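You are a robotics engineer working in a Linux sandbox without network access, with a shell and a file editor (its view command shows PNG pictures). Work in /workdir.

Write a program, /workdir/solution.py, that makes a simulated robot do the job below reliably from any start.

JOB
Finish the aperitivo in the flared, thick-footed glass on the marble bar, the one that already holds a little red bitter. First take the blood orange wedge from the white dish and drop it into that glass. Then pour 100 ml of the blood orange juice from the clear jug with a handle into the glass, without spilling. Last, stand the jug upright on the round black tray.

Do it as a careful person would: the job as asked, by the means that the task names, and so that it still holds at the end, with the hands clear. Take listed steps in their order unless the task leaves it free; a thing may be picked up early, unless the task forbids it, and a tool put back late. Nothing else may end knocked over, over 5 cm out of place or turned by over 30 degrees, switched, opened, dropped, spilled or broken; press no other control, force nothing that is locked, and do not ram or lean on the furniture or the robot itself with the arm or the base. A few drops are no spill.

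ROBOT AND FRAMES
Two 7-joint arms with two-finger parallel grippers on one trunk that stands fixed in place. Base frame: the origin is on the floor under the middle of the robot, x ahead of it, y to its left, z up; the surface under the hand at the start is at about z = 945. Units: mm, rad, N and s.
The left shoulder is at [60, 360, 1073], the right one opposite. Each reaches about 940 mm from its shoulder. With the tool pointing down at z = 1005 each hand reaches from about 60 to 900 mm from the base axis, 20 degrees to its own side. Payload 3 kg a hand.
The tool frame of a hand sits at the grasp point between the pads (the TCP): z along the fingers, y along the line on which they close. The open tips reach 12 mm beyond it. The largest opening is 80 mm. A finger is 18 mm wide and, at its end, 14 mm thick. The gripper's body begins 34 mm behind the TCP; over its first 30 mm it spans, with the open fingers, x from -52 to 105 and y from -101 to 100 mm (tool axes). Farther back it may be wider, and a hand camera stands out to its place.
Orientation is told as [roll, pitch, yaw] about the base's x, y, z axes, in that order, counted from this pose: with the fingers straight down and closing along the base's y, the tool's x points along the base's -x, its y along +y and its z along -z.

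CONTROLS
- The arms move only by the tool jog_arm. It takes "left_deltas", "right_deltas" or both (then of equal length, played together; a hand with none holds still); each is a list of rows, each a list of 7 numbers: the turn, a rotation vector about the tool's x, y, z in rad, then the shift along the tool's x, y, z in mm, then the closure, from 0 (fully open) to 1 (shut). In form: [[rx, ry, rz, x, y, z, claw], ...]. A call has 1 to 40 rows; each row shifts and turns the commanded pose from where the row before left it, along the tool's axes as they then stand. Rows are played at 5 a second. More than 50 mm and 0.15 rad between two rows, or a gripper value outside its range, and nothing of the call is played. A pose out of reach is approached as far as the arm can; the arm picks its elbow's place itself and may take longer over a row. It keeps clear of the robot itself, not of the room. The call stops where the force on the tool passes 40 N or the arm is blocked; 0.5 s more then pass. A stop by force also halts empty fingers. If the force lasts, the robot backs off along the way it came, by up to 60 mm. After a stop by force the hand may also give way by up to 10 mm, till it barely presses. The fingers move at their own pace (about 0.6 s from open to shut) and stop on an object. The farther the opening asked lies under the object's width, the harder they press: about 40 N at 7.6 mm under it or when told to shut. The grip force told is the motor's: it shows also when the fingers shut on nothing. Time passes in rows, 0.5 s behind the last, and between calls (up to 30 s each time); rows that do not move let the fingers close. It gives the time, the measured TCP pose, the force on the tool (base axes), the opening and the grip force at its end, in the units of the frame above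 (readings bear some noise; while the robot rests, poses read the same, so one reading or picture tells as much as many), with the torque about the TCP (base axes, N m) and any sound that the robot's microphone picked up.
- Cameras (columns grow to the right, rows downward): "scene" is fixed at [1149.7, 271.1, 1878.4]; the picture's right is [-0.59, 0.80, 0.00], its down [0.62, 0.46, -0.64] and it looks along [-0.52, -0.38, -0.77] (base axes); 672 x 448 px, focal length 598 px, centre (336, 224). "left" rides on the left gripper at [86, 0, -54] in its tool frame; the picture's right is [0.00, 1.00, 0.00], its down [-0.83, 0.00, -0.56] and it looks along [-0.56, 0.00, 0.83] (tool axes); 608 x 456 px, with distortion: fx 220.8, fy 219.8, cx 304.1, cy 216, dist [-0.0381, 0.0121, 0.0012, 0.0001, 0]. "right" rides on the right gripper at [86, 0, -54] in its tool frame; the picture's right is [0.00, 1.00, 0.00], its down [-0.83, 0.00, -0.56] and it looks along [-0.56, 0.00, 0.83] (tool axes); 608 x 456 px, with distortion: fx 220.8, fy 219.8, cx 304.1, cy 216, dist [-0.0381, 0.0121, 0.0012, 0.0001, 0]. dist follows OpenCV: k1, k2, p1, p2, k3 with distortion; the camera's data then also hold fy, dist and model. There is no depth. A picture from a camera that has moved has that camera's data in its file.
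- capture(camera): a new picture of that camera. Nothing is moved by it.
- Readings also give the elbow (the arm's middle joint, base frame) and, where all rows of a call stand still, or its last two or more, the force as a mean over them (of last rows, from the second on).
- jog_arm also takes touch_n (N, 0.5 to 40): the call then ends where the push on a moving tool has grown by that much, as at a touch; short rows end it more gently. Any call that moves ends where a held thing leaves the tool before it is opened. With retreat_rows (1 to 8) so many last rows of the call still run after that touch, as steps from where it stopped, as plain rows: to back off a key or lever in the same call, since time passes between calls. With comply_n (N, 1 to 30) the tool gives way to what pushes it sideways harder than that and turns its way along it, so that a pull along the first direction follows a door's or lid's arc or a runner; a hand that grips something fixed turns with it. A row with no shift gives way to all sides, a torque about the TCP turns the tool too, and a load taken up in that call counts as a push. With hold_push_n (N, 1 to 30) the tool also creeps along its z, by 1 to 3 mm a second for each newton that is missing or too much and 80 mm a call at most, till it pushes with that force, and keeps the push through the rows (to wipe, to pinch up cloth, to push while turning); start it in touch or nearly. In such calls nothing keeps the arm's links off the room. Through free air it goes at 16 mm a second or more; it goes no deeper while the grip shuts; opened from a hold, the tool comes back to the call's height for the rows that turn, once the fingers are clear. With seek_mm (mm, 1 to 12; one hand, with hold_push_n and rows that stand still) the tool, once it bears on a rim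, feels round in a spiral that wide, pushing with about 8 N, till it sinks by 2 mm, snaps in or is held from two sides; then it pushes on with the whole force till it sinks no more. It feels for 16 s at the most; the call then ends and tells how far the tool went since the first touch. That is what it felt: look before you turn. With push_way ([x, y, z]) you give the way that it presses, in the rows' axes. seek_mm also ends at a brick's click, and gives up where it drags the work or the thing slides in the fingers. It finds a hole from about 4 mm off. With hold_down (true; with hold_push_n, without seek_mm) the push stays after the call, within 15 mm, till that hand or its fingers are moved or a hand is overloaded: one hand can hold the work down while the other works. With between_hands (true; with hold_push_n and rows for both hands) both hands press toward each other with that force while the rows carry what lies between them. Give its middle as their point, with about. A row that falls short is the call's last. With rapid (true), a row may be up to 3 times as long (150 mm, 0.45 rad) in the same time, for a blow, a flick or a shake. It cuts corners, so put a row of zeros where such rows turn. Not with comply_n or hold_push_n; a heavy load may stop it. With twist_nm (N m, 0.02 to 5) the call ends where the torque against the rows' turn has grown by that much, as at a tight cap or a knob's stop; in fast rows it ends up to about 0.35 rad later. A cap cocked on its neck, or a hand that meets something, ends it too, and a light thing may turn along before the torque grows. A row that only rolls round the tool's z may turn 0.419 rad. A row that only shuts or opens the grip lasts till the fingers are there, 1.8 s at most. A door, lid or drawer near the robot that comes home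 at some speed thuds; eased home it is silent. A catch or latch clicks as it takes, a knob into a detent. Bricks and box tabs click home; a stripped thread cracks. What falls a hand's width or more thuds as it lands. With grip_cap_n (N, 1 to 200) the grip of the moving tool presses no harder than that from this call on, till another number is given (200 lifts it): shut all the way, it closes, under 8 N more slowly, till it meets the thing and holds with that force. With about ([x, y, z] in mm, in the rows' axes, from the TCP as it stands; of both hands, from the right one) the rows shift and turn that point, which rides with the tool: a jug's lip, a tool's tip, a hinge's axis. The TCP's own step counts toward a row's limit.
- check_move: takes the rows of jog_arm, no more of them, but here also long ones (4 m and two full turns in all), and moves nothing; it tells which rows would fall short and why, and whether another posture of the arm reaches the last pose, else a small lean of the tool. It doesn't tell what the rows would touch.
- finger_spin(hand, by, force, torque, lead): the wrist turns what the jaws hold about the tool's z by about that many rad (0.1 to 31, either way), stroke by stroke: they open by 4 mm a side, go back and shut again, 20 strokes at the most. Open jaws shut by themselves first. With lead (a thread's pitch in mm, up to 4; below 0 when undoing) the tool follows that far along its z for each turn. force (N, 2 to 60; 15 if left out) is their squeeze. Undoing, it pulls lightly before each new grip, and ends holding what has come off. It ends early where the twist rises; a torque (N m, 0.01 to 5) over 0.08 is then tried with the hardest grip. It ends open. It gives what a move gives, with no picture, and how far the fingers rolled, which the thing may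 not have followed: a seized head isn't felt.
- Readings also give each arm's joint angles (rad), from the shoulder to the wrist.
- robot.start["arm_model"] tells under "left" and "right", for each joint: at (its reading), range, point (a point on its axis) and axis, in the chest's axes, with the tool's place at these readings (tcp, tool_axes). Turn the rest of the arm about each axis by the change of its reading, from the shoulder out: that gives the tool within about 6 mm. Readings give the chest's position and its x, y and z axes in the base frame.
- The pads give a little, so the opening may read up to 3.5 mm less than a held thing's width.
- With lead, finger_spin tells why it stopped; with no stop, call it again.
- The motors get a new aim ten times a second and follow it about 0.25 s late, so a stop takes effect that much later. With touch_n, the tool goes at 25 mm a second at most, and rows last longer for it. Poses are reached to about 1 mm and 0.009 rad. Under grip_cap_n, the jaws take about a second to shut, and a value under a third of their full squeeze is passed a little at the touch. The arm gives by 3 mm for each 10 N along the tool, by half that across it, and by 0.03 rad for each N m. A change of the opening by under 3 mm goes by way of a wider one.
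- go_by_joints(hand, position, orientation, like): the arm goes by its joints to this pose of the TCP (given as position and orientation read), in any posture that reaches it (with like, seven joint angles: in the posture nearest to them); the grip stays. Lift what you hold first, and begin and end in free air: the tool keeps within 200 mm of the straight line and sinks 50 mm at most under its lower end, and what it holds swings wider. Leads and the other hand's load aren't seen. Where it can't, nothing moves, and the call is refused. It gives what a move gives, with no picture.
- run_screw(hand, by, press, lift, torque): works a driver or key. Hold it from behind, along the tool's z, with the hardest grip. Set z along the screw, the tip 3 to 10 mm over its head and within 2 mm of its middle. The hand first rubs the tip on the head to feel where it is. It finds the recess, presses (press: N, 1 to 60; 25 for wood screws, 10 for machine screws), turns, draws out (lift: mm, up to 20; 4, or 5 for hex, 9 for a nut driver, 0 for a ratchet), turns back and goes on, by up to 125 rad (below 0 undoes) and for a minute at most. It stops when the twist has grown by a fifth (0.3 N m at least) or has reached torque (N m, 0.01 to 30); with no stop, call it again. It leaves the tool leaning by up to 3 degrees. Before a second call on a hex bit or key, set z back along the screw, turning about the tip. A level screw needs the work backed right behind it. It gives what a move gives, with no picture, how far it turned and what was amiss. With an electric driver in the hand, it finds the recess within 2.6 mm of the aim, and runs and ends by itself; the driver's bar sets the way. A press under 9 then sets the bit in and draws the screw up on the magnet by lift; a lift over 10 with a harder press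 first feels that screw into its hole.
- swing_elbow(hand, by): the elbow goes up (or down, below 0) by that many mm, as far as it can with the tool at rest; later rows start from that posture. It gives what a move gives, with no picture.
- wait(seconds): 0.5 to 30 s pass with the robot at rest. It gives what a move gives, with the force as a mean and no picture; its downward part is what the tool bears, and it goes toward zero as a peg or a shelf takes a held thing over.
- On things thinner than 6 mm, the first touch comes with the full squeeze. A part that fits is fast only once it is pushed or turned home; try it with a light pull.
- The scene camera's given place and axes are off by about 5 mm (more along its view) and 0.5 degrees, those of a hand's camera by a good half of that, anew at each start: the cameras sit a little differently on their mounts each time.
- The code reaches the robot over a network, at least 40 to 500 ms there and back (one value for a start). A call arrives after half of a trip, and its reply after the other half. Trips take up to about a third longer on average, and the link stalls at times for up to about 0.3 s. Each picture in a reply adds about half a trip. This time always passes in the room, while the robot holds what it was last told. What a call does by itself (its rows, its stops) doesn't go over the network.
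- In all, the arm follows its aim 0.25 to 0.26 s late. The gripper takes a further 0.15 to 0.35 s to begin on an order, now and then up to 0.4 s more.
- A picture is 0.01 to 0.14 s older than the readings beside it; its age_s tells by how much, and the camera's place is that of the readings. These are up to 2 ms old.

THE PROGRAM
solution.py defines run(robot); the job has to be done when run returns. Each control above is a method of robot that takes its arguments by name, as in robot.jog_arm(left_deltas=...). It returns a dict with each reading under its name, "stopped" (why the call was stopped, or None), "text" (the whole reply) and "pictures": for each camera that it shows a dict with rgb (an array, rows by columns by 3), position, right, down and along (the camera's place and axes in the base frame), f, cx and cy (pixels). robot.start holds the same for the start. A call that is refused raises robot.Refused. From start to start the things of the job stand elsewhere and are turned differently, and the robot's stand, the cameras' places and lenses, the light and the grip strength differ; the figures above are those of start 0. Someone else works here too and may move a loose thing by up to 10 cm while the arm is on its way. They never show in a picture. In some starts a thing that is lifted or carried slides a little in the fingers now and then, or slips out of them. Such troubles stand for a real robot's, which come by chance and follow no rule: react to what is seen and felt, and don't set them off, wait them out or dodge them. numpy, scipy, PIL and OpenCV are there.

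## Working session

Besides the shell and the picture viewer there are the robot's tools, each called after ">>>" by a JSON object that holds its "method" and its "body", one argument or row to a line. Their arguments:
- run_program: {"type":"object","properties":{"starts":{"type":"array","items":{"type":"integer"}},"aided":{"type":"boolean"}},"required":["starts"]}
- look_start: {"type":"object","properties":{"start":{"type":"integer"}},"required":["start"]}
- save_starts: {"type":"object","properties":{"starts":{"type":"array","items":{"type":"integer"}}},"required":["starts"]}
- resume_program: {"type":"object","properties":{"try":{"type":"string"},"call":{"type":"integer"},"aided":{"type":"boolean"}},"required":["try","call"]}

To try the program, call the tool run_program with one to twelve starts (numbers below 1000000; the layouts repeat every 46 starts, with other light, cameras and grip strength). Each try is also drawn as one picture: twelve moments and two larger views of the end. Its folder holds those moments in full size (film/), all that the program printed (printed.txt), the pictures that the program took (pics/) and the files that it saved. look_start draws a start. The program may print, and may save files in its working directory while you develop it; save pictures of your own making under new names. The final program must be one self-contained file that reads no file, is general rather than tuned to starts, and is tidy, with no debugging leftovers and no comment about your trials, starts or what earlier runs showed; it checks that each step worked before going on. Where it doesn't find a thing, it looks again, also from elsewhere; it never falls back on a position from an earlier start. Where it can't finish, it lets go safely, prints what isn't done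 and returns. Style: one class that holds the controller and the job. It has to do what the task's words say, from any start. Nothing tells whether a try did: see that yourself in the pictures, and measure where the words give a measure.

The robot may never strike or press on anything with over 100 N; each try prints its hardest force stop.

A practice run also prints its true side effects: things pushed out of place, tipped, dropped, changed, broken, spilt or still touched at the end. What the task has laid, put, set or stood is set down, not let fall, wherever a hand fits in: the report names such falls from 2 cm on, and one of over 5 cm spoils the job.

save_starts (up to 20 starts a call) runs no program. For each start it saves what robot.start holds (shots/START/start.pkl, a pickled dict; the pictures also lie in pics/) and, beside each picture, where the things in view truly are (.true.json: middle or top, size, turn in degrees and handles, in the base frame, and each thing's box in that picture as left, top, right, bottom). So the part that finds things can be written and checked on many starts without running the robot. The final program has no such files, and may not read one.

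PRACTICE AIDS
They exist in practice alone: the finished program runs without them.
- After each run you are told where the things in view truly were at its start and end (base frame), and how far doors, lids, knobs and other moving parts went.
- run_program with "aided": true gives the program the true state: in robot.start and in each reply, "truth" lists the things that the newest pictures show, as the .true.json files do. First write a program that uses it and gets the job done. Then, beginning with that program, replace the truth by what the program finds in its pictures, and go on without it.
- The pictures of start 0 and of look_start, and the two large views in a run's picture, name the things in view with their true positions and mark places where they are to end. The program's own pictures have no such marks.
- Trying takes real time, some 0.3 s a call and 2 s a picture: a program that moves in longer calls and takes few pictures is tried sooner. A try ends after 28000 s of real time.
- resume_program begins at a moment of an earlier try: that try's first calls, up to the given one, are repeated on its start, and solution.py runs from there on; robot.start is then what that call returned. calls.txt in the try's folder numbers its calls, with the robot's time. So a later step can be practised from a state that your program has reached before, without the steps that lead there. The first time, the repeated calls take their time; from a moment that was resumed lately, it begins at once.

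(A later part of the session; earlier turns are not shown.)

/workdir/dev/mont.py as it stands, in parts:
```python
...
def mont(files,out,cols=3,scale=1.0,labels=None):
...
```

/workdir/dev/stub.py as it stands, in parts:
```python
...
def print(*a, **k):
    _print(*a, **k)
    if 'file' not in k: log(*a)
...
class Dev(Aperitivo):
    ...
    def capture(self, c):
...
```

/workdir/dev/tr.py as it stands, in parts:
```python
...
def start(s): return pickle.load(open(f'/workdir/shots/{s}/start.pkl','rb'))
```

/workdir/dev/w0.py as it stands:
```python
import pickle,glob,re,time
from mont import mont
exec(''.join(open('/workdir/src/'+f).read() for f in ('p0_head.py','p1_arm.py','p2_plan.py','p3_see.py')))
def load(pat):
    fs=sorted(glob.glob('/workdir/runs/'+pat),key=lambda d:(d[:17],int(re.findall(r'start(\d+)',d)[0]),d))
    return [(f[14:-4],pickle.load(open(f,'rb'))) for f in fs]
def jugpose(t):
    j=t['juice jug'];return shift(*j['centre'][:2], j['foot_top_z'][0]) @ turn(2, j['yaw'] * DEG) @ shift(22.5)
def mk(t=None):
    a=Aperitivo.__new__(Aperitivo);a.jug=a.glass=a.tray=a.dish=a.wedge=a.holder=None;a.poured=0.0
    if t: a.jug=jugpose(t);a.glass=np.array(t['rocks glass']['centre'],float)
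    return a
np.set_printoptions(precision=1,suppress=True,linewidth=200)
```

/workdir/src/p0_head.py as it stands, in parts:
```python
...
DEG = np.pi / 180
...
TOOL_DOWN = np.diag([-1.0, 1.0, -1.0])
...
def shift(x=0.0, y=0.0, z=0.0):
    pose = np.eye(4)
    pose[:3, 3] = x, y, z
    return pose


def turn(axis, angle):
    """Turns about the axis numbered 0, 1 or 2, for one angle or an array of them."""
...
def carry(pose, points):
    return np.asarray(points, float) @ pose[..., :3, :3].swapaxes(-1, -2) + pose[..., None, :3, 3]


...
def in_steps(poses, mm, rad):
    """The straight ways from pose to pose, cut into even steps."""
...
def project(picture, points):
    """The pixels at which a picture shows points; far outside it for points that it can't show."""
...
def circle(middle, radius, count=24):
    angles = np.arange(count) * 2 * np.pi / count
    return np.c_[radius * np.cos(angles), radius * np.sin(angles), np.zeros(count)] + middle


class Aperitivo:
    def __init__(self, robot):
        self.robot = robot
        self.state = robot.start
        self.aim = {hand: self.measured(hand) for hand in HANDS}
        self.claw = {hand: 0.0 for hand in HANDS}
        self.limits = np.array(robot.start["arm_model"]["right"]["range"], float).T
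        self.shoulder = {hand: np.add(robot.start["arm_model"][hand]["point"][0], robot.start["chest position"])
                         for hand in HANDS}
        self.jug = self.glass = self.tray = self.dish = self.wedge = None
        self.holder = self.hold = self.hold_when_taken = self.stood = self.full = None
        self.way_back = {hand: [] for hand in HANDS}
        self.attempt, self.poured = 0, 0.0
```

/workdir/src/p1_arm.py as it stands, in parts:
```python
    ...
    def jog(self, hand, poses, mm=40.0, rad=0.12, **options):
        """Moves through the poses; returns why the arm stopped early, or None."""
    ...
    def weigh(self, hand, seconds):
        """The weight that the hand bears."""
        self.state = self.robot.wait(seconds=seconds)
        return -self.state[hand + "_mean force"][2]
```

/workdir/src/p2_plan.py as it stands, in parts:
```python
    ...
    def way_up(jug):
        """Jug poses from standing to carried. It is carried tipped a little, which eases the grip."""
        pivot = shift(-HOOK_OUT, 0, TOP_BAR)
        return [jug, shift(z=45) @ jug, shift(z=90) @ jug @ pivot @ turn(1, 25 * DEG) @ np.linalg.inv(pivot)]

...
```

```bash
cd /workdir; for s in 90 49; do echo "=== $s"; grep -v "find_\|check_wedge\|locate_wedge" runs/022_start$s/log.txt | cut -c1-170 | head -60; done; sed -n 40,62p runs/022_start90/calls.txt | cut -c1-200
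```

```text
=== 90
23 #5 locate_glass [ 889.   21. 1072.] | (1.05, [ 889.   21. 1072.]) 
23 #5 plan_wedge (left, [-0.1  0.2  0.7  1.6 -0.2  1.4 -0.9], <[0. 0. 0.] -0.0>) | 0.45 
51 #8 locate_glass [ 887.   23. 1072.] | (1.26, [ 887.   23. 1072.]) 
53 #9 locate_glass [ 887.   21. 1072.] | (1.24, [ 887.   21. 1072.]) 
59 #10 peel_in_glass True | 294.47 
69 #11 locate_jug <[ 694.  -116.5  945. ] 17.0> | (1.14, 1.06) 
72 #12 locate_jug <[ 694.  -116.5  945. ] 17.0> | (1.16, 1.14) 
76 #12 plan_jug (right, -1, [-1.4  0.7  1.6  2.   1.   1.  -0.4], None) | 0.39 
90 #13 fit_jug (0.16, <[ 695.2 -116.1  945.4] 17.0>) | [1.3 0.  0.4 0.  0.  0. ] 
97 #14 fit_jug (0.12, <[ 694.5 -116.6  945.1] 17.0>) | [ 0.5 -0.3  0.1  0.   0.   0. ] 
104 STOP right stopped in row 8 (right hand): the held thing left the tool; the commanded pose is now the <[ 638.3 -133.  1141.8] 176.8> goal <[ 640.5 -132.7 1164.6] 175.
Set back: stopped in row 8 (right hand): the held thing left the tool; the commanded pose is now the measured one.
104 #15 fit_jug (0.10, <[ 645.9 -121.8  999.6] 17.3>) | [0.  0.  0.  0.1 0.1 0. ] 0.1
104 #15 see_hold 7.25 | [0.  0.  0.  0.1 0.1 0. ] 0.1
106 #16 fit_jug (0.11, <[ 694.3 -117.9  990.1] 16.8>) | [0.  0.  0.  0.1 0.1 0. ] 0.1
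106 #16 see_hold 7.12 | [0.  0.  0.  0.1 0.1 0. ] 0.1
109 STOP right stopped in row 3 (right hand): the force on the tool changed by as much as was asked; the  <[ 637.1 -133.8 1106.2] 177.2> goal <[ 636.7 -133.4 1062.7] 177.
109 #16 lower_jug False | (stopped in row 3 (right hand): the force on the tool changed by as muc, 31.49) 0.1
120 #16 let_go None | (stopped in row 3 (right hand): the force on the tool changed by as muc, 31.49) 
139 #21 locate_glass [ 889.   21. 1072.] | (1.29, [ 889.   21. 1072.]) 
139 #21 view None | None 
139 #21 view None | None 
139 #21 view None | None 
139 #21 view None | None 
139 #21 view None | None 
139 #21 view None | None 
Set back: the jug is not to be made out from above.
139 #21 let_go None | None 
161 #26 locate_glass [ 889.   21. 1072.] | (1.31, [ 889.   21. 1072.]) 
161 #26 view None | None 
161 #26 view None | None 
161 #26 view None | None 
161 #26 view None | None 
161 #26 view None | None 
161 #26 view None | None 
Set back: the jug is not to be made out from above.
161 #26 let_go None | None 
181 #31 locate_glass [ 888.   22. 1072.] | (1.32, [ 888.   22. 1072.]) 
181 #31 view None | None 
181 #31 view None | None 
181 #31 view None | None 
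181 #31 view None | None 
181 #31 view None | None 
181 #31 view None | None 
Set back: the jug is not to be made out from above.
181 #31 let_go None | None 
200 #36 locate_glass [ 889.   21. 1072.] | (1.30, [ 889.   21. 1072.]) 
200 #36 view None | None 
200 #36 view None | None 
200 #36 view None | None 
200 #36 view None | None 
200 #36 view None | None 
200 #36 view None | None 
Set back: the jug is not to be made out from above.
200 #36 let_go None | None 
222 #41 locate_glass [ 888.   21. 1072.] | (1.32, [ 888.   21. 1072.]) 
222 #41 view None | None 
222 #41 view None | None 
222 #41 view None | None 
222 #41 view None | None 
=== 49
26 #5 locate_glass [ 893.  -28. 1072.] | (1.02, [ 893.  -28. 1072.]) 
26 #5 plan_wedge (left, [ 0.6  0.2 -0.2  1.6  0.   1.4 -1.1], <[0. 0. 0.] -0.0>) | 0.38 
44 STOP left stopped in row 10 (left hand): the force on the tool changed by as much as was asked; the  <[629.   89.3 962.2] 94.4> goal <[630.2  88.4 963.5] 94.5>
59 #8 locate_glass [ 886.  -30. 1072.] | (1.27, [ 886.  -30. 1072.]) 
63 #9 locate_glass [ 886.  -32. 1072.] | (1.24, [ 886.  -32. 1072.]) 
70 #10 peel_in_glass True | 356.41 
84 #11 locate_jug <[ 783.5 -179.   945. ] 88.5> | (1.11, 0.87) 
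88 #12 locate_jug <[ 783. -181.  945.] 88.5> | (1.07, 0.89) 
92 #12 plan_jug (right, 1, [-0.8  0.5  1.7  2.1 -1.9  1.9  0.5], (0.71, right, [ 0.1  0.2  0.2  1.4 -0.   1.5 -1.1], (<[ 657.5 -194.  1224. ] -101.5>, <[ 739.6 -171.1 112
114 STOP right stopped in row 5 (right hand): the force on the tool changed by as much as was asked; the  <[ 701.1 -136.2 1085.1] -164.6> goal <[ 701.4 -137.1 1081. ] -16
123 #13 shift_jug None | None 
126 #14 locate_jug <[ 713.5 -174.9  945. ] 25.5> | (1.13, 1.14) 
132 #15 locate_jug <[ 712.  -178.4  945. ] 25.5> | (1.11, 1.19) 
136 #15 plan_jug (right, 1, [-0.8  0.5  1.7  2.1 -1.9  1.9  0.5], None) | 0.57 
153 #16 fit_jug (0.13, <[ 709.6 -177.1  947.6] 25.5>) | [-3.   0.9  2.6  0.   0.   0. ] 
159 STOP right stopped in row 3 (right hand): the force on the tool changed by as much as was asked; the  <[ 661.2 -200.2 1069.4] -134.3> goal <[ 660.4 -201.6 1068. ] -13
161 #17 fit_jug (0.10, <[ 714.2 -175.9  946.1] 25.5>) | [1.7 0.1 1.1 0.  0.  0. ] 
169 #18 fit_jug (0.11, <[ 659.4 -202.6 1021. ] 25.2>) | [ 0.  0.  0. -0.  0.  0.] 12.2
169 #18 see_hold 1.84 | [ 0.  0.  0. -0.  0.  0.] 12.2
169 #18 take_jug None | [ 0.  0.  0. -0.  0.  0.] 12.2
179 #18 watch None | None 12.2
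179 #19 locate_glass [ 888.  -30. 1072.] | (0.91, [ 888.  -30. 1072.]) 12.2
179 #20 fit_jug (0.13, <[ 773.7 -172.8 1099.7] 51.5>) | [ 0.  0.  0. -0.  0.  0.] 12.2
179 #20 see_hold 1.84 | [ 0.  0.  0. -0.  0.  0.] 12.2
183 #21 locate_glass [ 888.  -29. 1072.] | (0.93, [ 888.  -29. 1072.]) 12.2
240 #21 weigh_jug 8.43 | None 12.1
240 #22 fit_jug (0.13, <[ 823.1 -123.1 1050.7] 51.6>) | [ 0.   0.   0.  -0.1 -0.2  0. ] 12.1
240 #22 see_hold -10.31 | [ 0.   0.   0.  -0.1 -0.2  0. ] 12.1
240 #23 locate_glass [ 888.  -27. 1072.] | (0.76, [ 888.  -27. 1072.]) 12.1
301 #23 weigh_jug 6.34 | None 12.1
208 ml are poured.
   dash sag=-10.31 amount=0.45 rows=8 top=63.32 run=2.08 brim=46.63
307 #26 see_tray True | (1.11, [ 557. -521.  969.], ((0.87, [ 553. -523.  969.]), (0.04, [ 658. -488.  969.]), (0.15, [ 533. -501.  969.]))) 12.1
307 #27 fit_jug (0.13, <[ 756.7 -184.5 1016.4] 52.0>) | [ 0.  0.  0. -0.  0.  0.] 12.1
307 #27 see_hold 0.62 | [ 0.  0.  0. -0.  0.  0.] 12.1
318 #30 see_tray True | (0.85, [ 550. -523.  969.], ((0.43, [ 554. -523.  969.]), (0.24, [ 543. -533.  969.]), (0.16, [ 538. -512.  969.]))) 12.6
318 #31 fit_jug (0.15, <[ 554.4 -519.9  995. ] -48.0>) | [ 0.  0.  0. -0.  0.  0.] 12.6
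318 #31 see_hold 1.72 | [ 0.  0.  0. -0.  0.  0.] 12.6
327 STOP right stopped in row 19 (right hand): the force on the tool changed by as much as was asked; the <[ 519.  -476.9 1079.2] 152.2> goal <[ 520.1 -478.7 1067.8] 152.
327 #31 lower_jug True | (stopped in row 19 (right hand): the force on the tool changed by as mu, -0.59) 12.6
365 #36 locate_glass [ 893.  -29. 1072.] | (1.53, [ 893.  -29. 1072.]) 
Set back: the jug does not stand on the tray.
365 #36 let_go None | None 
389 #41 locate_glass [ 892.  -31. 1072.] | (1.53, [ 892.  -31. 1072.]) 
389 #41 view None | None 
389 #41 view None | None 
389 #41 view None | None 
389 #41 view None | None 
389 #41 view None | None 
389 #41 view None | None 
Set back: the jug is not to be made out from above.
389 #41 let_go None | None 
412 #46 locate_glass [ 892.  -31. 1072.] | (1.56, [ 892.  -31. 1072.]) 
412 #46 view None | None 
412 #46 view None | None 
412 #46 view None | None 
412 #46 view None | None 
412 #46 view None | None 
412 #46 view None | None 
Set back: the jug is not to be made out from above.
40 76.4 s go_by_joints
41 79.1 s jog_arm
42 82.8 s go_by_joints
43 89.6 s jog_arm
44 90.4 s jog_arm
45 90.5 s capture
46 93.8 s jog_arm
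47 95.0 s jog_arm
48 96.8 s jog_arm
49 96.9 s capture
50 100.0 s jog_arm
51 101.6 s wait
52 103.7 s jog_arm
53 103.8 s capture
54 106.1 s jog_arm
55 106.3 s capture
56 107.4 s jog_arm
57 108.6 s jog_arm
58 109.4 s jog_arm
59 111.2 s jog_arm
60 113.2 s jog_arm
61 114.6 s jog_arm
62 118.3 s go_by_joints
```

View /workdir/runs/022_start90/film.png

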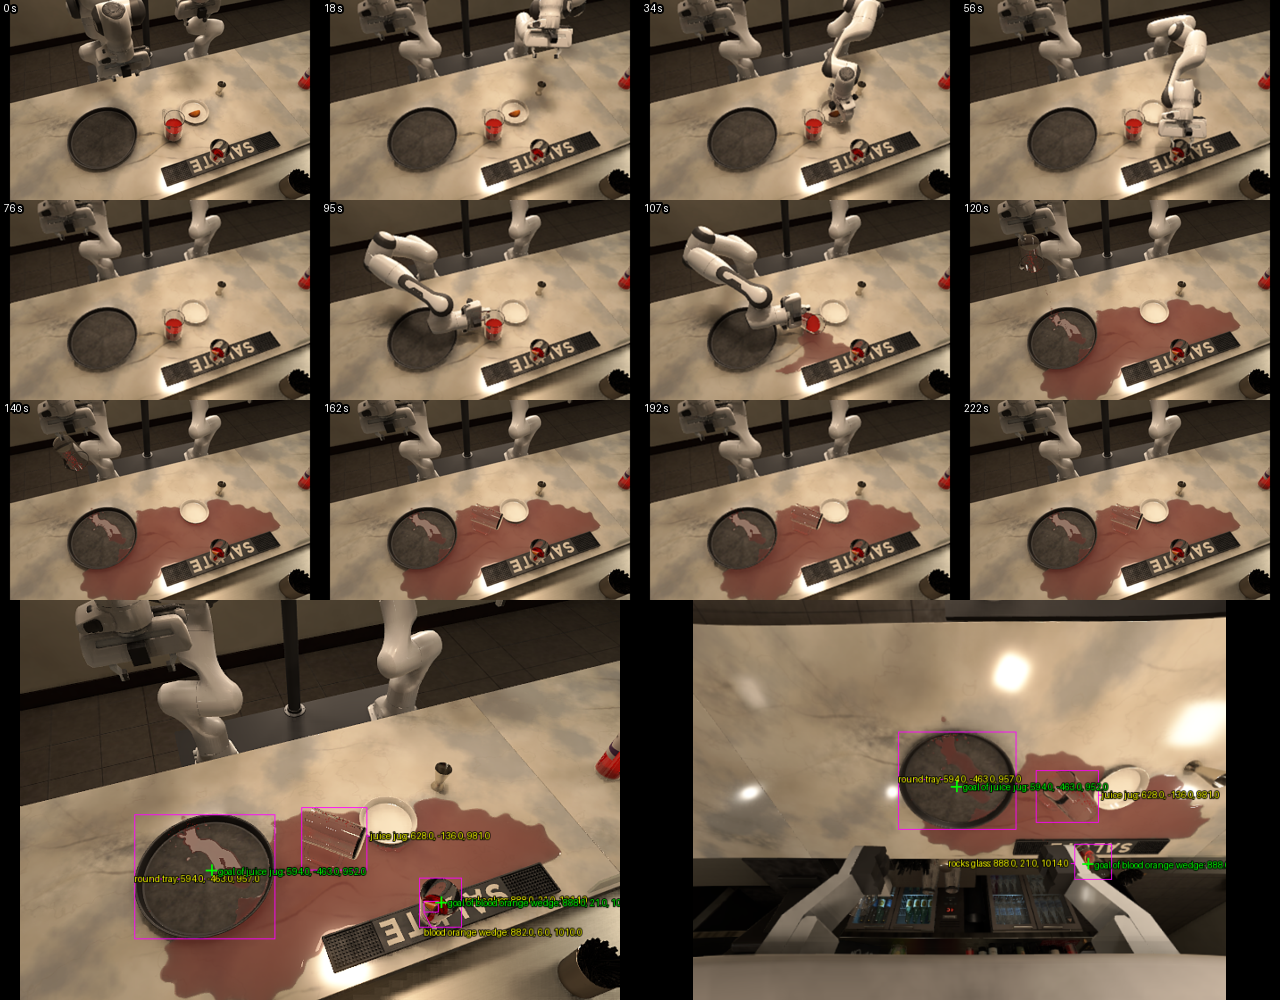

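```bash
cd /workdir/dev; cat > sh.py <<'E'
from w0 import *
import sys
L=[]
for pat in sys.argv[2:]: L+=load(pat+'*.pkl')
ims=[]
for n,d in L:
    p=d['pic'];im=p['rgb'].copy()
    j=d['me']['jug']
    if j is not None:
        for z,r in ((3,42),(150,46.5)):
            for q in project(p,carry(j,circle((0,0,z),r,24))):
                if abs(q).max()<2000: cv2.circle(im,tuple(q.astype(int)),1,(0,255,0),-1)
    ims.append(im)
    s=d['state'];print(n,s['time'],[ (h,s[h+'_opening'],s[h+'_contact_force'],s[h+'_moment'],s[h+'_finger_force']) for h in ('left','right') if h in n])
mont(ims,'/tmp/a.png',int(sys.argv[1]),1,[n for n,_ in L])
E
python sh.py 3 022_start90/c13 022_start90/c14 022_start90/c15 022_start90/c16 021_start44/c14 021_start44/c15 021_start44/c48 021_start44/c60 022_start49/c22
```

```text
022_start90/c13_right 90.4 [('right', 38.6, [-0.5, 0.1, -0.1], [0.0, -0.01, 0.0], 0.0)]
022_start90/c14_right 96.8 [('right', 12.1, [-2.8, -2.3, 19.5], [-0.08, 0.03, -0.06], 24.7)]
022_start90/c15_right 103.7 [('right', 0.1, [-0.2, -0.5, -7.7], [-0.01, -0.14, 0.0], 17.1)]
022_start90/c16_right 106.1 [('right', 0.1, [0.5, -1.0, -8.2], [0.01, 0.1, -0.02], 18.1)]
021_start44/c14_right 106.7 [('right', 12.6, [-2.2, -2.9, 23.4], [-0.01, -0.04, -0.02], 34.7)]
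021_start44/c15_right 114.4 [('right', 12.5, [-0.7, 0.5, -8.4], [-0.03, 0.21, 0.0], 34.7)]
021_start44/c48_right 411.1 [('right', 13.3, [-0.2, -0.2, -8.3], [0.03, 0.18, 0.0], 34.9)]
021_start44/c60_right 518.6 [('right', 12.4, [0.7, 0.4, -8.6], [0.04, 0.12, 0.0], 34.8)]
022_start49/c22_right 239.5 [('right', 12.1, [0.0, -0.2, -8.6], [0.1, -0.09, 0.02], 21.8)]
```

View /tmp/a.png

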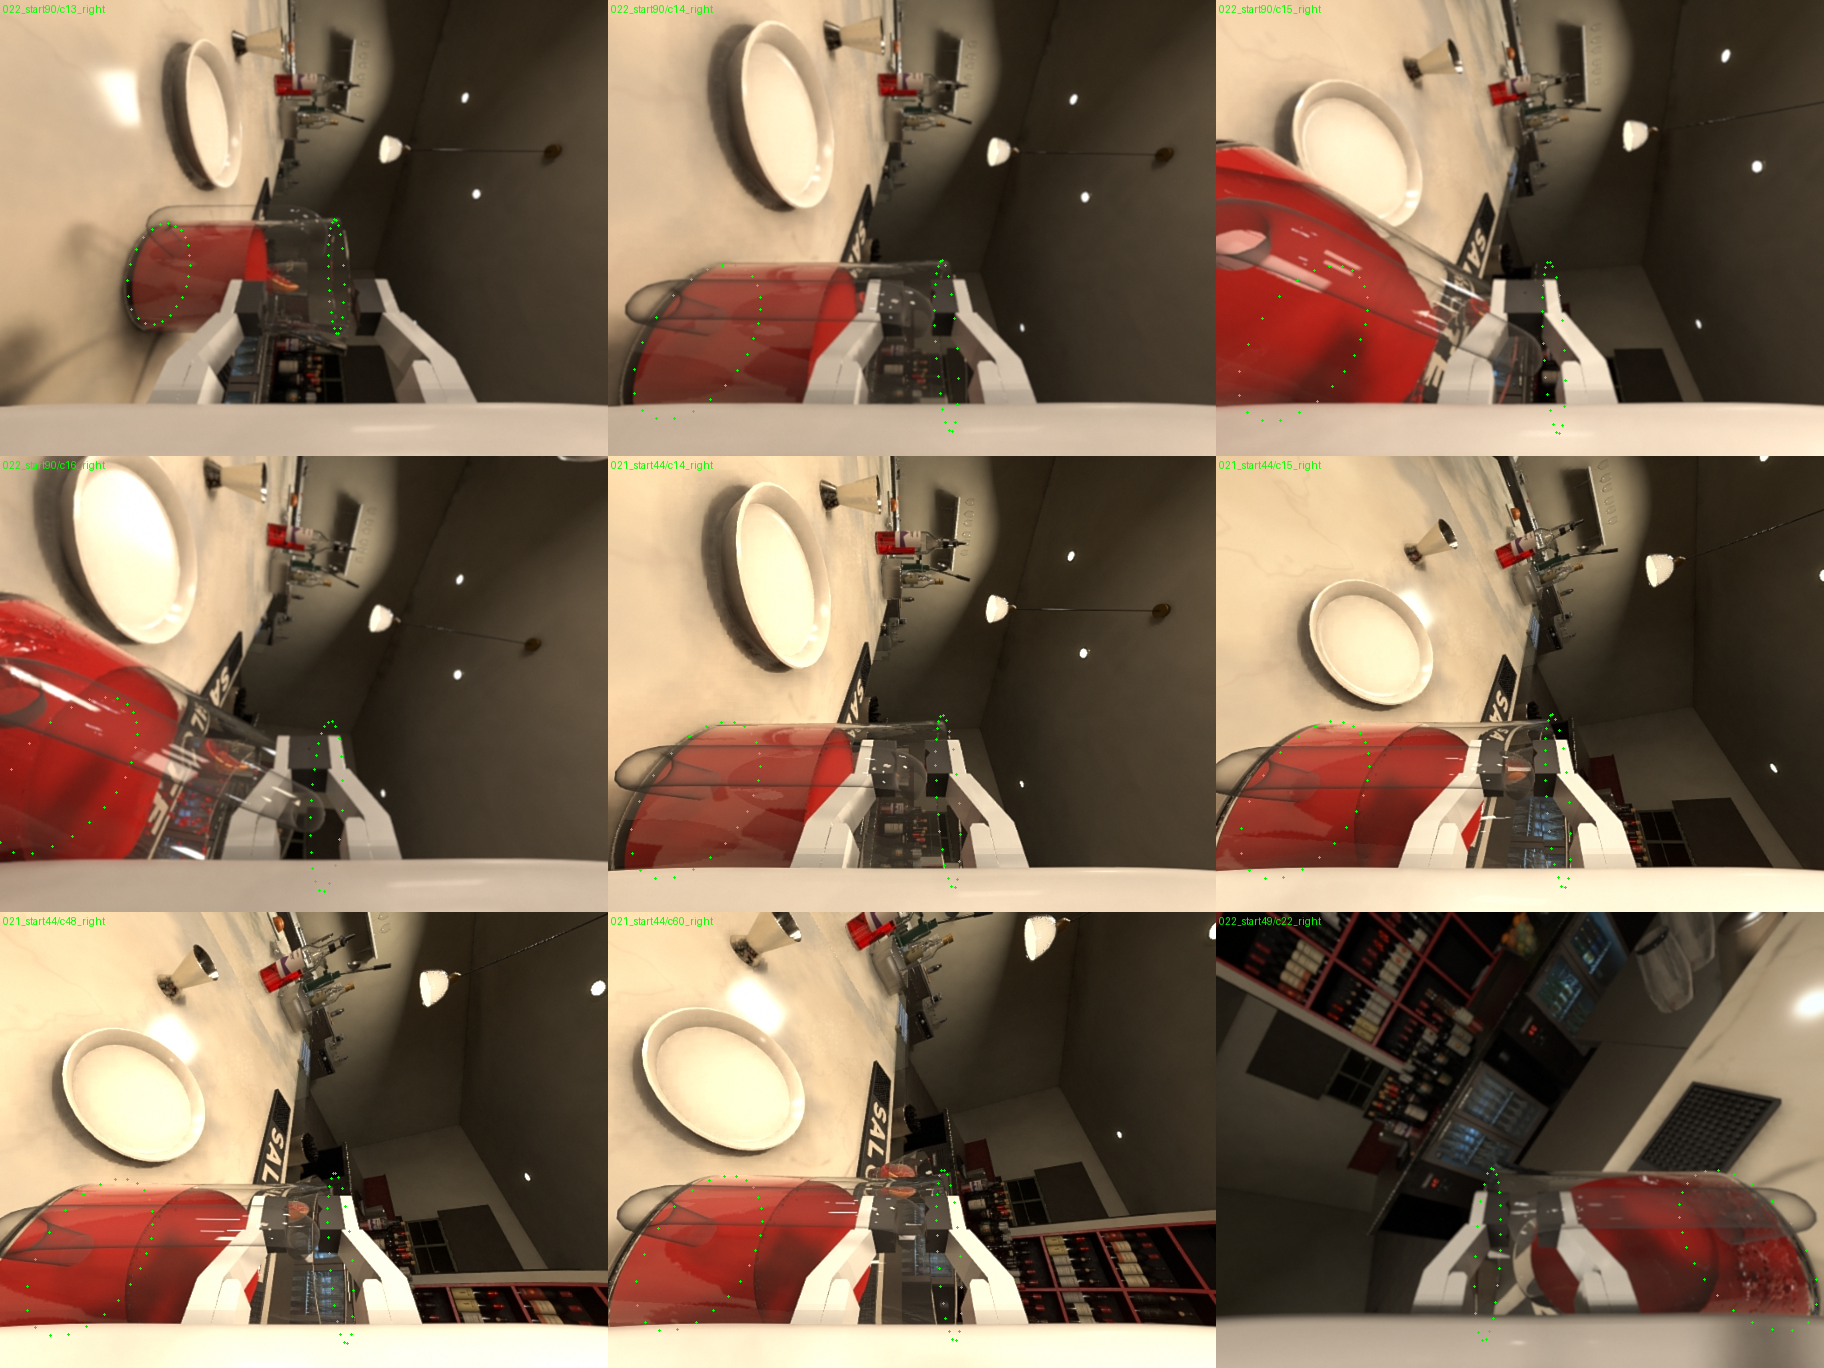

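```bash
cd /workdir/dev; cat > h1.py <<'E'
from w0 import *
for pat in ('021','022'):
  L=load(pat+'_start*/c*.pkl')
  prev=None
  for i,(n,d) in enumerate(L):
    h=n.split('_')[-1]
    if h=='scene':continue
    s=d['state']
    if d['holder'] is None and 9<s[h+'_opening']<16 and s[h+'_finger_force']>5 and s[h+'_position'][2]<1075:
        R=Rotation.from_euler('xyz',s[h+'_orientation']).as_matrix()@TOOL_DOWN
        tool=shift(*s[h+'_position']);tool[:3,:3]=R
        j=jugpose(d['truth']) if d['truth'] else d['me']['jug']
        rel=np.linalg.inv(j)@tool
        bar=carry(np.linalg.inv(tool)@j,[[-58,0,123]])[0]
        ops=[]
        for n2,d2 in L[i+1:]:
            if d2['holder']!=h: break
            if h in n2: ops.append('%.1f'%d2['state'][h+'_opening'])
        print(n,'side %+d'%-np.sign(rel[1,2]),'grip %.0f'%s[h+'_finger_force'],'op',s[h+'_opening'],'F',np.array(s[h+'_contact_force'])@j[:3,:3],'bar in tool',bar,' '.join(ops))
E
python h1.py; ls -d ../runs/*start44 ../runs/*start24
```

```text
021_start2/c17_left side +1 grip 23 op 12.3 F [-4.1  1.8 16.7] bar in tool [-1.3  6.7 -0.7] 12.2 12.2 12.5 12.5 12.5 12.5 12.6 12.6
021_start4/c17_right side +1 grip 34 op 12.2 F [-3.8 -0.1 18.2] bar in tool [-1.   6.8  1.1] 12.1 12.1 11.6 11.6 11.6 11.6 11.7 11.7
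021_start6/c14_right side -1 grip 26 op 12.3 F [-1.3 -1.7 11.2] bar in tool [-0.1 -6.8  0.7] 12.1 12.1 12.0 12.0 12.1 12.1 12.0 12.0
021_start9/c17_left side -1 grip 28 op 12.4 F [-2.3 -0.7 19.3] bar in tool [-1.  -6.7  2.1] 12.3 12.3 12.3 12.3
021_start9/c34_left side -1 grip 28 op 12.3 F [-1.8 -0.1 21.4] bar in tool [ 0.2 -6.6 -1.8] 12.2
021_start9/c45_left side -1 grip 28 op 11.9 F [-4.2  1.8 19.9] bar in tool [-0.1 -6.5 -1.7] 12.4
021_start9/c56_left side -1 grip 28 op 12.2 F [-3.4  0.6 19.3] bar in tool [-0.2 -6.8 -0.7] 12.2
021_start9/c67_left side -1 grip 28 op 12.3 F [-6.7  1.4 24.3] bar in tool [ 0.  -6.8 -0.9] 12.3
021_start12/c14_right side -1 grip 22 op 12.6 F [-5.6 -0.  19.7] bar in tool [-0.1 -6.7 -0.3] 12.5 12.5 12.3 12.3 12.8 12.8 12.9 12.9
021_start13/c17_right side -1 grip 34 op 12.2 F [-4.8 -0.4 25.5] bar in tool [-0.4 -6.7  0.1] 12.1
021_start13/c29_right side -1 grip 34 op 12.1 F [-3.5 -0.4 26.4] bar in tool [-0.  -6.7  0.3] 12.1
021_start13/c41_right side -1 grip 35 op 12.2 F [-1.7 -0.8 24.7] bar in tool [-0.3 -6.8 -0.8] 12.1
021_start13/c56_right side +1 grip 34 op 12.1 F [-4.  -0.8 21. ] bar in tool [0.2 6.7 0.1] 12.2 12.1 12.0 12.0 12.0 12.0 12.1 12.1
021_start16/c17_right side -1 grip 23 op 12.3 F [-4.3  0.6 20. ] bar in tool [ 0.2 -6.8  1.2] 12.0 12.0 11.9 11.9 11.9 11.9 11.9 12.0 12.0
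021_start18/c17_left side +1 grip 32 op 12.3 F [-2.9  0.  14.6] bar in tool [ 0.   6.7 -0.4] 12.3 12.3 12.0 12.0 12.0 12.0 12.0 12.0
021_start24/c17_right side +1 grip 20 op 12.3 F [-4.7 -0.2 10.8] bar in tool [-0.8  6.6 -1.7] 12.2 12.8 12.7 13.1 13.0 13.0 14.4 14.4
021_start36/c20_left side +1 grip 29 op 12.2 F [-4.2  0.5 26.6] bar in tool [0.5 6.8 0.5] 12.1
021_start36/c35_left side +1 grip 30 op 12.0 F [-4.5 -0.3 22.1] bar in tool [-0.2  6.7 -1. ] 11.9
021_start36/c45_left side -1 grip 30 op 12.2 F [-5.6 -0.7 25.5] bar in tool [ 0.5 -6.7  0.1] 12.1 12.1 12.0 12.0
021_start44/c14_right side -1 grip 35 op 12.6 F [-3.  -2.1 23.4] bar in tool [-1.9 -6.3 -2.1] 12.5
021_start44/c26_right side -1 grip 34 op 13.2 F [-2.6 -1.5 19.3] bar in tool [-3.8 -6.4 -1.1] 12.8
021_start44/c38_right side -1 grip 34 op 11.9 F [-3.7 -2.1 21.8] bar in tool [-0.4 -6.8 -1.5] 
021_start44/c47_right side -1 grip 35 op 13.1 F [-2.2 -2.9 17.3] bar in tool [-3.3 -6.2 -1.4] 13.3
021_start44/c59_right side -1 grip 35 op 12.4 F [-2.3 -1.8 17.7] bar in tool [-1.7 -6.5 -1.1] 12.4
022_start46/c14_right side +1 grip 24 op 12.3 F [-5.2 -0.4 18.4] bar in tool [-0.8  6.8 -0.5] 12.3 12.3 12.4 12.4 12.3 12.4 12.4 12.2 12.2
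022_start47/c20_right side -1 grip 24 op 12.5 F [-1.5 -2.  20. ] bar in tool [-0.7 -6.7 -0.6] 12.2 12.6 12.7 12.7 12.6 12.6 12.6 12.7 12.7
022_start49/c17_right side +1 grip 22 op 12.2 F [-4.1 -0.6 15.1] bar in tool [2.4 6.7 0.2] 12.2 12.2 12.1 12.1 12.1 12.6 12.6
022_start51/c17_right side -1 grip 31 op 12.2 F [-3.2  0.3 11.9] bar in tool [-0.9 -6.9  0.3] 12.1 12.1 12.1 12.1 12.1 12.1 12.1 12.2 12.2
022_start54/c17_right side -1 grip 30 op 12.1 F [-5.3  0.2 16.5] bar in tool [-0.4 -6.9 -0.3] 12.2 12.0 12.0 12.0 12.0 12.0 12.0 12.0 12.0
022_start56/c14_left side +1 grip 39 op 12.2 F [-6.2  0.5 14.5] bar in tool [-0.4  6.9 -1.4] 12.2 12.2 12.1 12.1 12.1 12.2 12.2 12.2 12.2
022_start59/c25_right side -1 grip 29 op 12.3 F [-4.3 -1.4 26.5] bar in tool [-0.  -6.9  1.4] 12.3 12.3 12.2 12.2 12.0 12.1 12.1 12.2 12.2
022_start70/c14_right side -1 grip 32 op 12.7 F [-2.  -2.1 14.9] bar in tool [-1.1 -6.6  0.1] 12.0 11.7 11.7 11.7 11.7 11.7 11.7 11.7 11.7
022_start82/c17_left side +1 grip 40 op 11.8 F [-4.   0.6 19.2] bar in tool [-0.8  6.8  0. ] 11.8 11.8 11.7 11.7 11.7 11.7 11.7 11.7 11.7
022_start90/c14_right side -1 grip 25 op 12.1 F [-3.4 -1.4 19.5] bar in tool [-0.8 -6.9  0.2] 0.1 0.1
../runs/021_start24
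../runs/021_start44
```

```bash
cd /workdir; ls dev shots | head -80; cat > dev/res.py <<'E'


class Shim:
    def __init__(self, robot):
        self.r = robot; self.Refused = robot.Refused
        self.start = dict(MODEL, **robot.start)
    def __getattr__(self, k): return getattr(self.r, k)
def tell(a, hand, tag, shot=True):
    s = a.state
    line = [tag, 't %.1f' % s['time'], 'z %.1f' % s[hand + '_position'][2], 'op', s[hand + '_opening'], 'ff', s[hand + '_finger_force'], 'F', s[hand + '_contact_force'], 'M', s[hand + '_moment']]
    if shot:
        a.capture(hand)
        j = a.known.get('juice jug')
        if j: line += [j['centre'], 'tilt', j['tilt'], 'yaw', j['yaw']]
    print(*line)
E
python - <<'E'
import pickle,glob
f=glob.glob('/workdir/shots/44/start.pkl') or glob.glob('/workdir/shots/*/start.pkl')
s=pickle.load(open(f[0],'rb'))
import numpy as np
def pl(v):
    if isinstance(v,dict): return {k:pl(x) for k,x in v.items()}
    return np.asarray(v).tolist()
open('/workdir/dev/model.py','w').write('\nMODEL = '+repr({k:pl(s[k]) for k in('arm_model','chest position')})+'\n')
print(f[0])
E
cat > dev/x1.py <<'E'
def run(robot):
    a = Dev(Shim(robot)); hand = 'right'; a.claw[hand] = 1
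    jug = shift(694, -116.5, 945) @ turn(2, 17 * DEG)
    hold = np.linalg.inv(jug) @ shift(z=-35) @ a.aim[hand]
    up = [p @ hold for p in a.way_up(jug)]
    tell(a, hand, 'start')
    for k, p in enumerate(in_steps([a.aim[hand], *up[1:]], 10, 0.05)):
        stop = a.jog(hand, [p])
        tell(a, hand, k)
        if stop: break
E
cat > dev/bx.sh <<'E'
cd /workdir; cat src/p0_head.py src/p1_arm.py src/p2_plan.py src/p3_see.py src/p4_job.py dev/stub.py dev/model.py dev/res.py dev/$1 > solution.py; python -m py_compile solution.py; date
E
sh dev/bx.sh x1.py
```

```text
dev:
a.png
b.png
b.sh
c.png
crop.py
e1.py
e10.py
e11.py
e12.py
e13.py
e2.py
e20.py
e3.py
e4.py
e5.py
e6.py
e7.py
e8.py
e9.py
g1.py
g2.py
g3.py
g4.py
geo1.py
h1.py
k1.py
k2.py
k3.py
k4.py
k5.py
kin.py
kin2.py
lib.py
m0.png
m1.png
m2.png
m3.png
mont.py
mp.py
mq.py
o0.txt
o1.txt
r.sh
reachB.py
res.py
sh.py
stub.py
t2.py
t3.py
t4.py
t5.py
t6.py
t7.py
t_plan.py
tr.py
v0.py
v1.py
v2.py
v3.py
v4.py
w0.py
w1.py
w2.py
w3.py
w4.py
w5.py
w6.py
w7.py
w8.py

shots:
0
1
10
11
12
13
14
15
/workdir/shots/44/start.pkl
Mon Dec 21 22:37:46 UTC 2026
```

>>> {"method": "resume_program", "body": {
  "try": "022_start90",
  "call": 51,
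  "aided": true
}}

```text
start 90: the program ran to its end; ended at 106 s after 9 calls; force stops 0; side effects: juice jug tipped; spilled 21 ml or g; juice jug is still touched; something was spilt; picture: runs/023_start90/film.png
truly, at the start (base frame, mm): blood orange wedge middle [626.0, 40.0, 966.0], turned -90.0 degrees; rocks glass middle [888.0, 21.0, 1014.0], turned -118.0 degrees; juice jug middle [672.0, -125.0, 1020.0], turned 17.0 degrees; round tray middle [594.0, -463.0, 957.0], turned 87.0 degrees
truly, at the end (base frame, mm): blood orange wedge middle [881.0, 7.0, 1009.0], turned 108.0 degrees; rocks glass middle [888.0, 21.0, 1014.0], turned -118.0 degrees; juice jug middle [630.0, -133.0, 1055.0], turned 33.0 degrees; round tray middle [594.0, -463.0, 957.0], turned 87.0 degrees; garnish dish middle [610.0, 40.0, 957.0], turned -90.0 degrees; bar mat middle [892.0, 62.0, 951.0], turned -90.0 degrees; jigger middle [530.0, 240.0, 986.0], turned -90.0 degrees
start t 101.7 z 1109.7 op 12.4 ff 24.4 F [-0.1, 0.0, -8.4] M [-0.08, 0.4, 0.01] [670.0, -125.0, 1054.0] tilt 2 yaw 18.0
0 t 102.8 z 1119.1 op 11.5 ff 12.9 F [-0.5, 1.0, -0.3] M [0.04, 0.13, 0.0] [640.0, -128.0, 1045.0] tilt 48 yaw 42.0
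1 t 103.8 z 1123.3 op 11.1 ff 25.1 F [0.4, -0.5, -8.9] M [-0.02, 0.0, 0.04] [639.0, -130.0, 1051.0] tilt 49 yaw 36.0
2 t 104.8 z 1129.4 op 11.0 ff 25.1 F [0.9, 0.1, -9.4] M [-0.04, 0.0, 0.03] [639.0, -131.0, 1056.0] tilt 51 yaw 33.0
3 t 105.8 z 1128.2 op 0.0 ff 17.7 F [0.7, -0.6, -8.4] M [-0.08, -0.07, -0.02] [630.0, -132.0, 1055.0] tilt 56 yaw 33.0
```

```bash
cd /workdir; cat > dev/x1.py <<'E'
def run(robot):
    a = Dev(Shim(robot)); hand = 'right'; a.claw[hand] = 1
    tell(a, hand, 'start', False)
    for k in range(3):
        a.weigh(hand, 0.5); tell(a, hand, 'wait', False)
    a.weigh(hand, 4); tell(a, hand, 'wait')
    for k in range(10):
        stop = a.jog(hand, [shift(z=2) @ a.aim[hand]])
        tell(a, hand, k, k % 3 == 0)
        if stop: break
E
sh dev/bx.sh x1.py
```

```text
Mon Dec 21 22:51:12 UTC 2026
```

>>> {"method": "resume_program", "body": {
  "try": "022_start90",
  "call": 51,
  "aided": true
}}

```text
start 90: the program ran to its end; ended at 119 s after 19 calls; force stops 0; side effects: juice jug is still touched; picture: runs/024_start90/film.png
truly, at the start (base frame, mm): blood orange wedge middle [626.0, 40.0, 966.0], turned -90.0 degrees; rocks glass middle [888.0, 21.0, 1014.0], turned -118.0 degrees; juice jug middle [672.0, -125.0, 1020.0], turned 17.0 degrees; round tray middle [594.0, -463.0, 957.0], turned 87.0 degrees
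truly, at the end (base frame, mm): blood orange wedge middle [881.0, 7.0, 1009.0], turned 108.0 degrees; rocks glass middle [888.0, 21.0, 1014.0], turned -118.0 degrees; juice jug middle [652.0, -130.0, 1057.0], turned 33.0 degrees; round tray middle [594.0, -463.0, 957.0], turned 87.0 degrees; garnish dish middle [610.0, 40.0, 957.0], turned -90.0 degrees; bar mat middle [892.0, 62.0, 951.0], turned -90.0 degrees; jigger middle [530.0, 240.0, 986.0], turned -90.0 degrees
start t 101.7 z 1109.7 op 12.4 ff 24.4 F [-0.1, 0.0, -8.4] M [-0.08, 0.4, 0.01]
wait t 102.7 z 1109.7 op 12.4 ff 25.1 F [0.8, 0.1, -8.1] M [-0.1, 0.4, 0.01]
wait t 103.9 z 1109.7 op 12.4 ff 25.3 F [0.5, 0.0, -7.8] M [-0.16, 0.38, 0.02]
wait t 105.0 z 1109.7 op 12.4 ff 25.3 F [-0.3, 0.0, -8.6] M [-0.1, 0.41, 0.02]
wait t 109.6 z 1109.7 op 12.4 ff 25.5 F [-0.4, -0.1, -8.6] M [-0.13, 0.41, -0.04] [670.0, -125.0, 1054.0] tilt 2 yaw 18.0
0 t 110.7 z 1111.9 op 12.4 ff 25.2 F [0.1, 0.3, -8.8] M [-0.18, 0.44, -0.02] [670.0, -125.0, 1056.0] tilt 2 yaw 18.0
1 t 111.7 z 1113.3 op 12.4 ff 25.4 F [0.2, 0.6, -8.8] M [-0.1, 0.41, 0.0]
2 t 112.5 z 1115.3 op 12.4 ff 24.6 F [0.5, 0.7, -8.6] M [-0.13, 0.4, -0.01]
3 t 113.5 z 1116.2 op 13.6 ff 25.2 F [1.4, 0.5, -7.9] M [0.0, -0.03, 0.01] [653.0, -130.0, 1043.0] tilt 37 yaw 34.0
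4 t 114.5 z 1118.3 op 13.3 ff 24.9 F [0.0, 0.8, -1.5] M [-0.06, 0.17, -0.01]
5 t 115.3 z 1120.7 op 13.3 ff 25.3 F [-0.1, 0.1, -8.7] M [-0.05, 0.16, -0.04]
6 t 116.2 z 1123.4 op 13.3 ff 24.9 F [-0.1, -0.5, -7.9] M [-0.12, 0.12, -0.01] [652.0, -130.0, 1051.0] tilt 37 yaw 33.0
7 t 117.2 z 1125.4 op 13.3 ff 25.1 F [0.6, -1.1, -8.0] M [-0.08, 0.16, 0.01]
8 t 118.0 z 1126.9 op 13.3 ff 25.0 F [0.7, -0.3, -8.4] M [-0.1, 0.2, -0.01]
9 t 118.8 z 1129.4 op 13.3 ff 24.8 F [-0.2, -0.4, -8.6] M [-0.06, 0.18, -0.01] [652.0, -130.0, 1057.0] tilt 36 yaw 33.0
```

```bash
cd /workdir; cat > dev/x1.py <<'E'
def run(robot):
    a = Dev(Shim(robot)); hand = 'right'; a.claw[hand] = 1
    jug = shift(694, -116.5, 945) @ turn(2, 17 * DEG)
    hold = np.linalg.inv(jug) @ a.aim[hand]
    def tilted(t, lift): return jug @ shift(46 - 76 * t / 40, 0, lift) @ turn(1, t * DEG) @ shift(-46) @ hold
    tell(a, hand, 'start', False)
    for k, (t, lift) in enumerate([(0, 6), (13, 6), (27, 6), (40, 6), (40, 80)]):
        stop = a.jog(hand, [tilted(t, lift)], mm=8, rad=0.04)
        tell(a, hand, k)
        if stop: print(stop); break
    a.weigh(hand, 2); tell(a, hand, 'wait')
    a.capture('left'); a.capture('scene')
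E
sh dev/bx.sh x1.py
```

```text
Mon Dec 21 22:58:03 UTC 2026
```

>>> {"method": "resume_program", "body": {
  "try": "022_start90",
  "call": 49,
  "aided": true
}}

```text
start 90: the program ran to its end; ended at 110 s after 14 calls; force stops 0; side effects: juice jug tipped; juice jug is still touched; picture: runs/025_start90/film.png
truly, at the start (base frame, mm): blood orange wedge middle [626.0, 40.0, 966.0], turned -90.0 degrees; rocks glass middle [888.0, 21.0, 1014.0], turned -118.0 degrees; juice jug middle [672.0, -125.0, 1020.0], turned 17.0 degrees; round tray middle [594.0, -463.0, 957.0], turned 87.0 degrees
truly, at the end (base frame, mm): blood orange wedge middle [881.0, 7.0, 1009.0], turned 108.0 degrees; rocks glass middle [888.0, 21.0, 1014.0], turned -118.0 degrees; juice jug middle [660.0, -129.0, 1118.0], turned 15.0 degrees; round tray middle [594.0, -463.0, 957.0], turned 87.0 degrees; garnish dish middle [610.0, 40.0, 957.0], turned -90.0 degrees; bar mat middle [892.0, 62.0, 951.0], turned -90.0 degrees; jigger middle [530.0, 240.0, 986.0], turned -90.0 degrees
start t 96.8 z 1074.7 op 12.3 ff 24.4 F [-1.3, -3.6, 20.3] M [-0.04, -0.05, 0.02]
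0 t 97.7 z 1074.9 op 12.3 ff 25.2 F [-3.4, -2.2, 4.0] M [0.03, -0.12, -0.02] [672.0, -125.0, 1020.0] tilt 0 yaw 17.0
1 t 99.7 z 1094.2 op 12.4 ff 25.0 F [0.5, 1.0, -3.7] M [0.03, -0.05, 0.03] [666.0, -127.0, 1033.0] tilt 13 yaw 17.0
2 t 101.9 z 1106.5 op 12.4 ff 24.4 F [-0.2, -0.2, -10.3] M [-0.03, 0.08, 0.0] [662.0, -129.0, 1042.0] tilt 28 yaw 17.0
3 t 104.0 z 1110.8 op 12.4 ff 25.4 F [0.8, 0.3, -8.3] M [0.1, -0.04, 0.03] [661.0, -129.0, 1046.0] tilt 41 yaw 17.0
4 t 106.8 z 1185.0 op 13.2 ff 25.4 F [0.6, 0.5, -8.7] M [0.06, -0.07, -0.01] [660.0, -129.0, 1118.0] tilt 46 yaw 15.0
wait t 109.6 z 1184.9 op 13.1 ff 25.3 F [0.3, -0.8, -8.4] M [0.02, -0.08, -0.01] [660.0, -129.0, 1118.0] tilt 46 yaw 15.0
```

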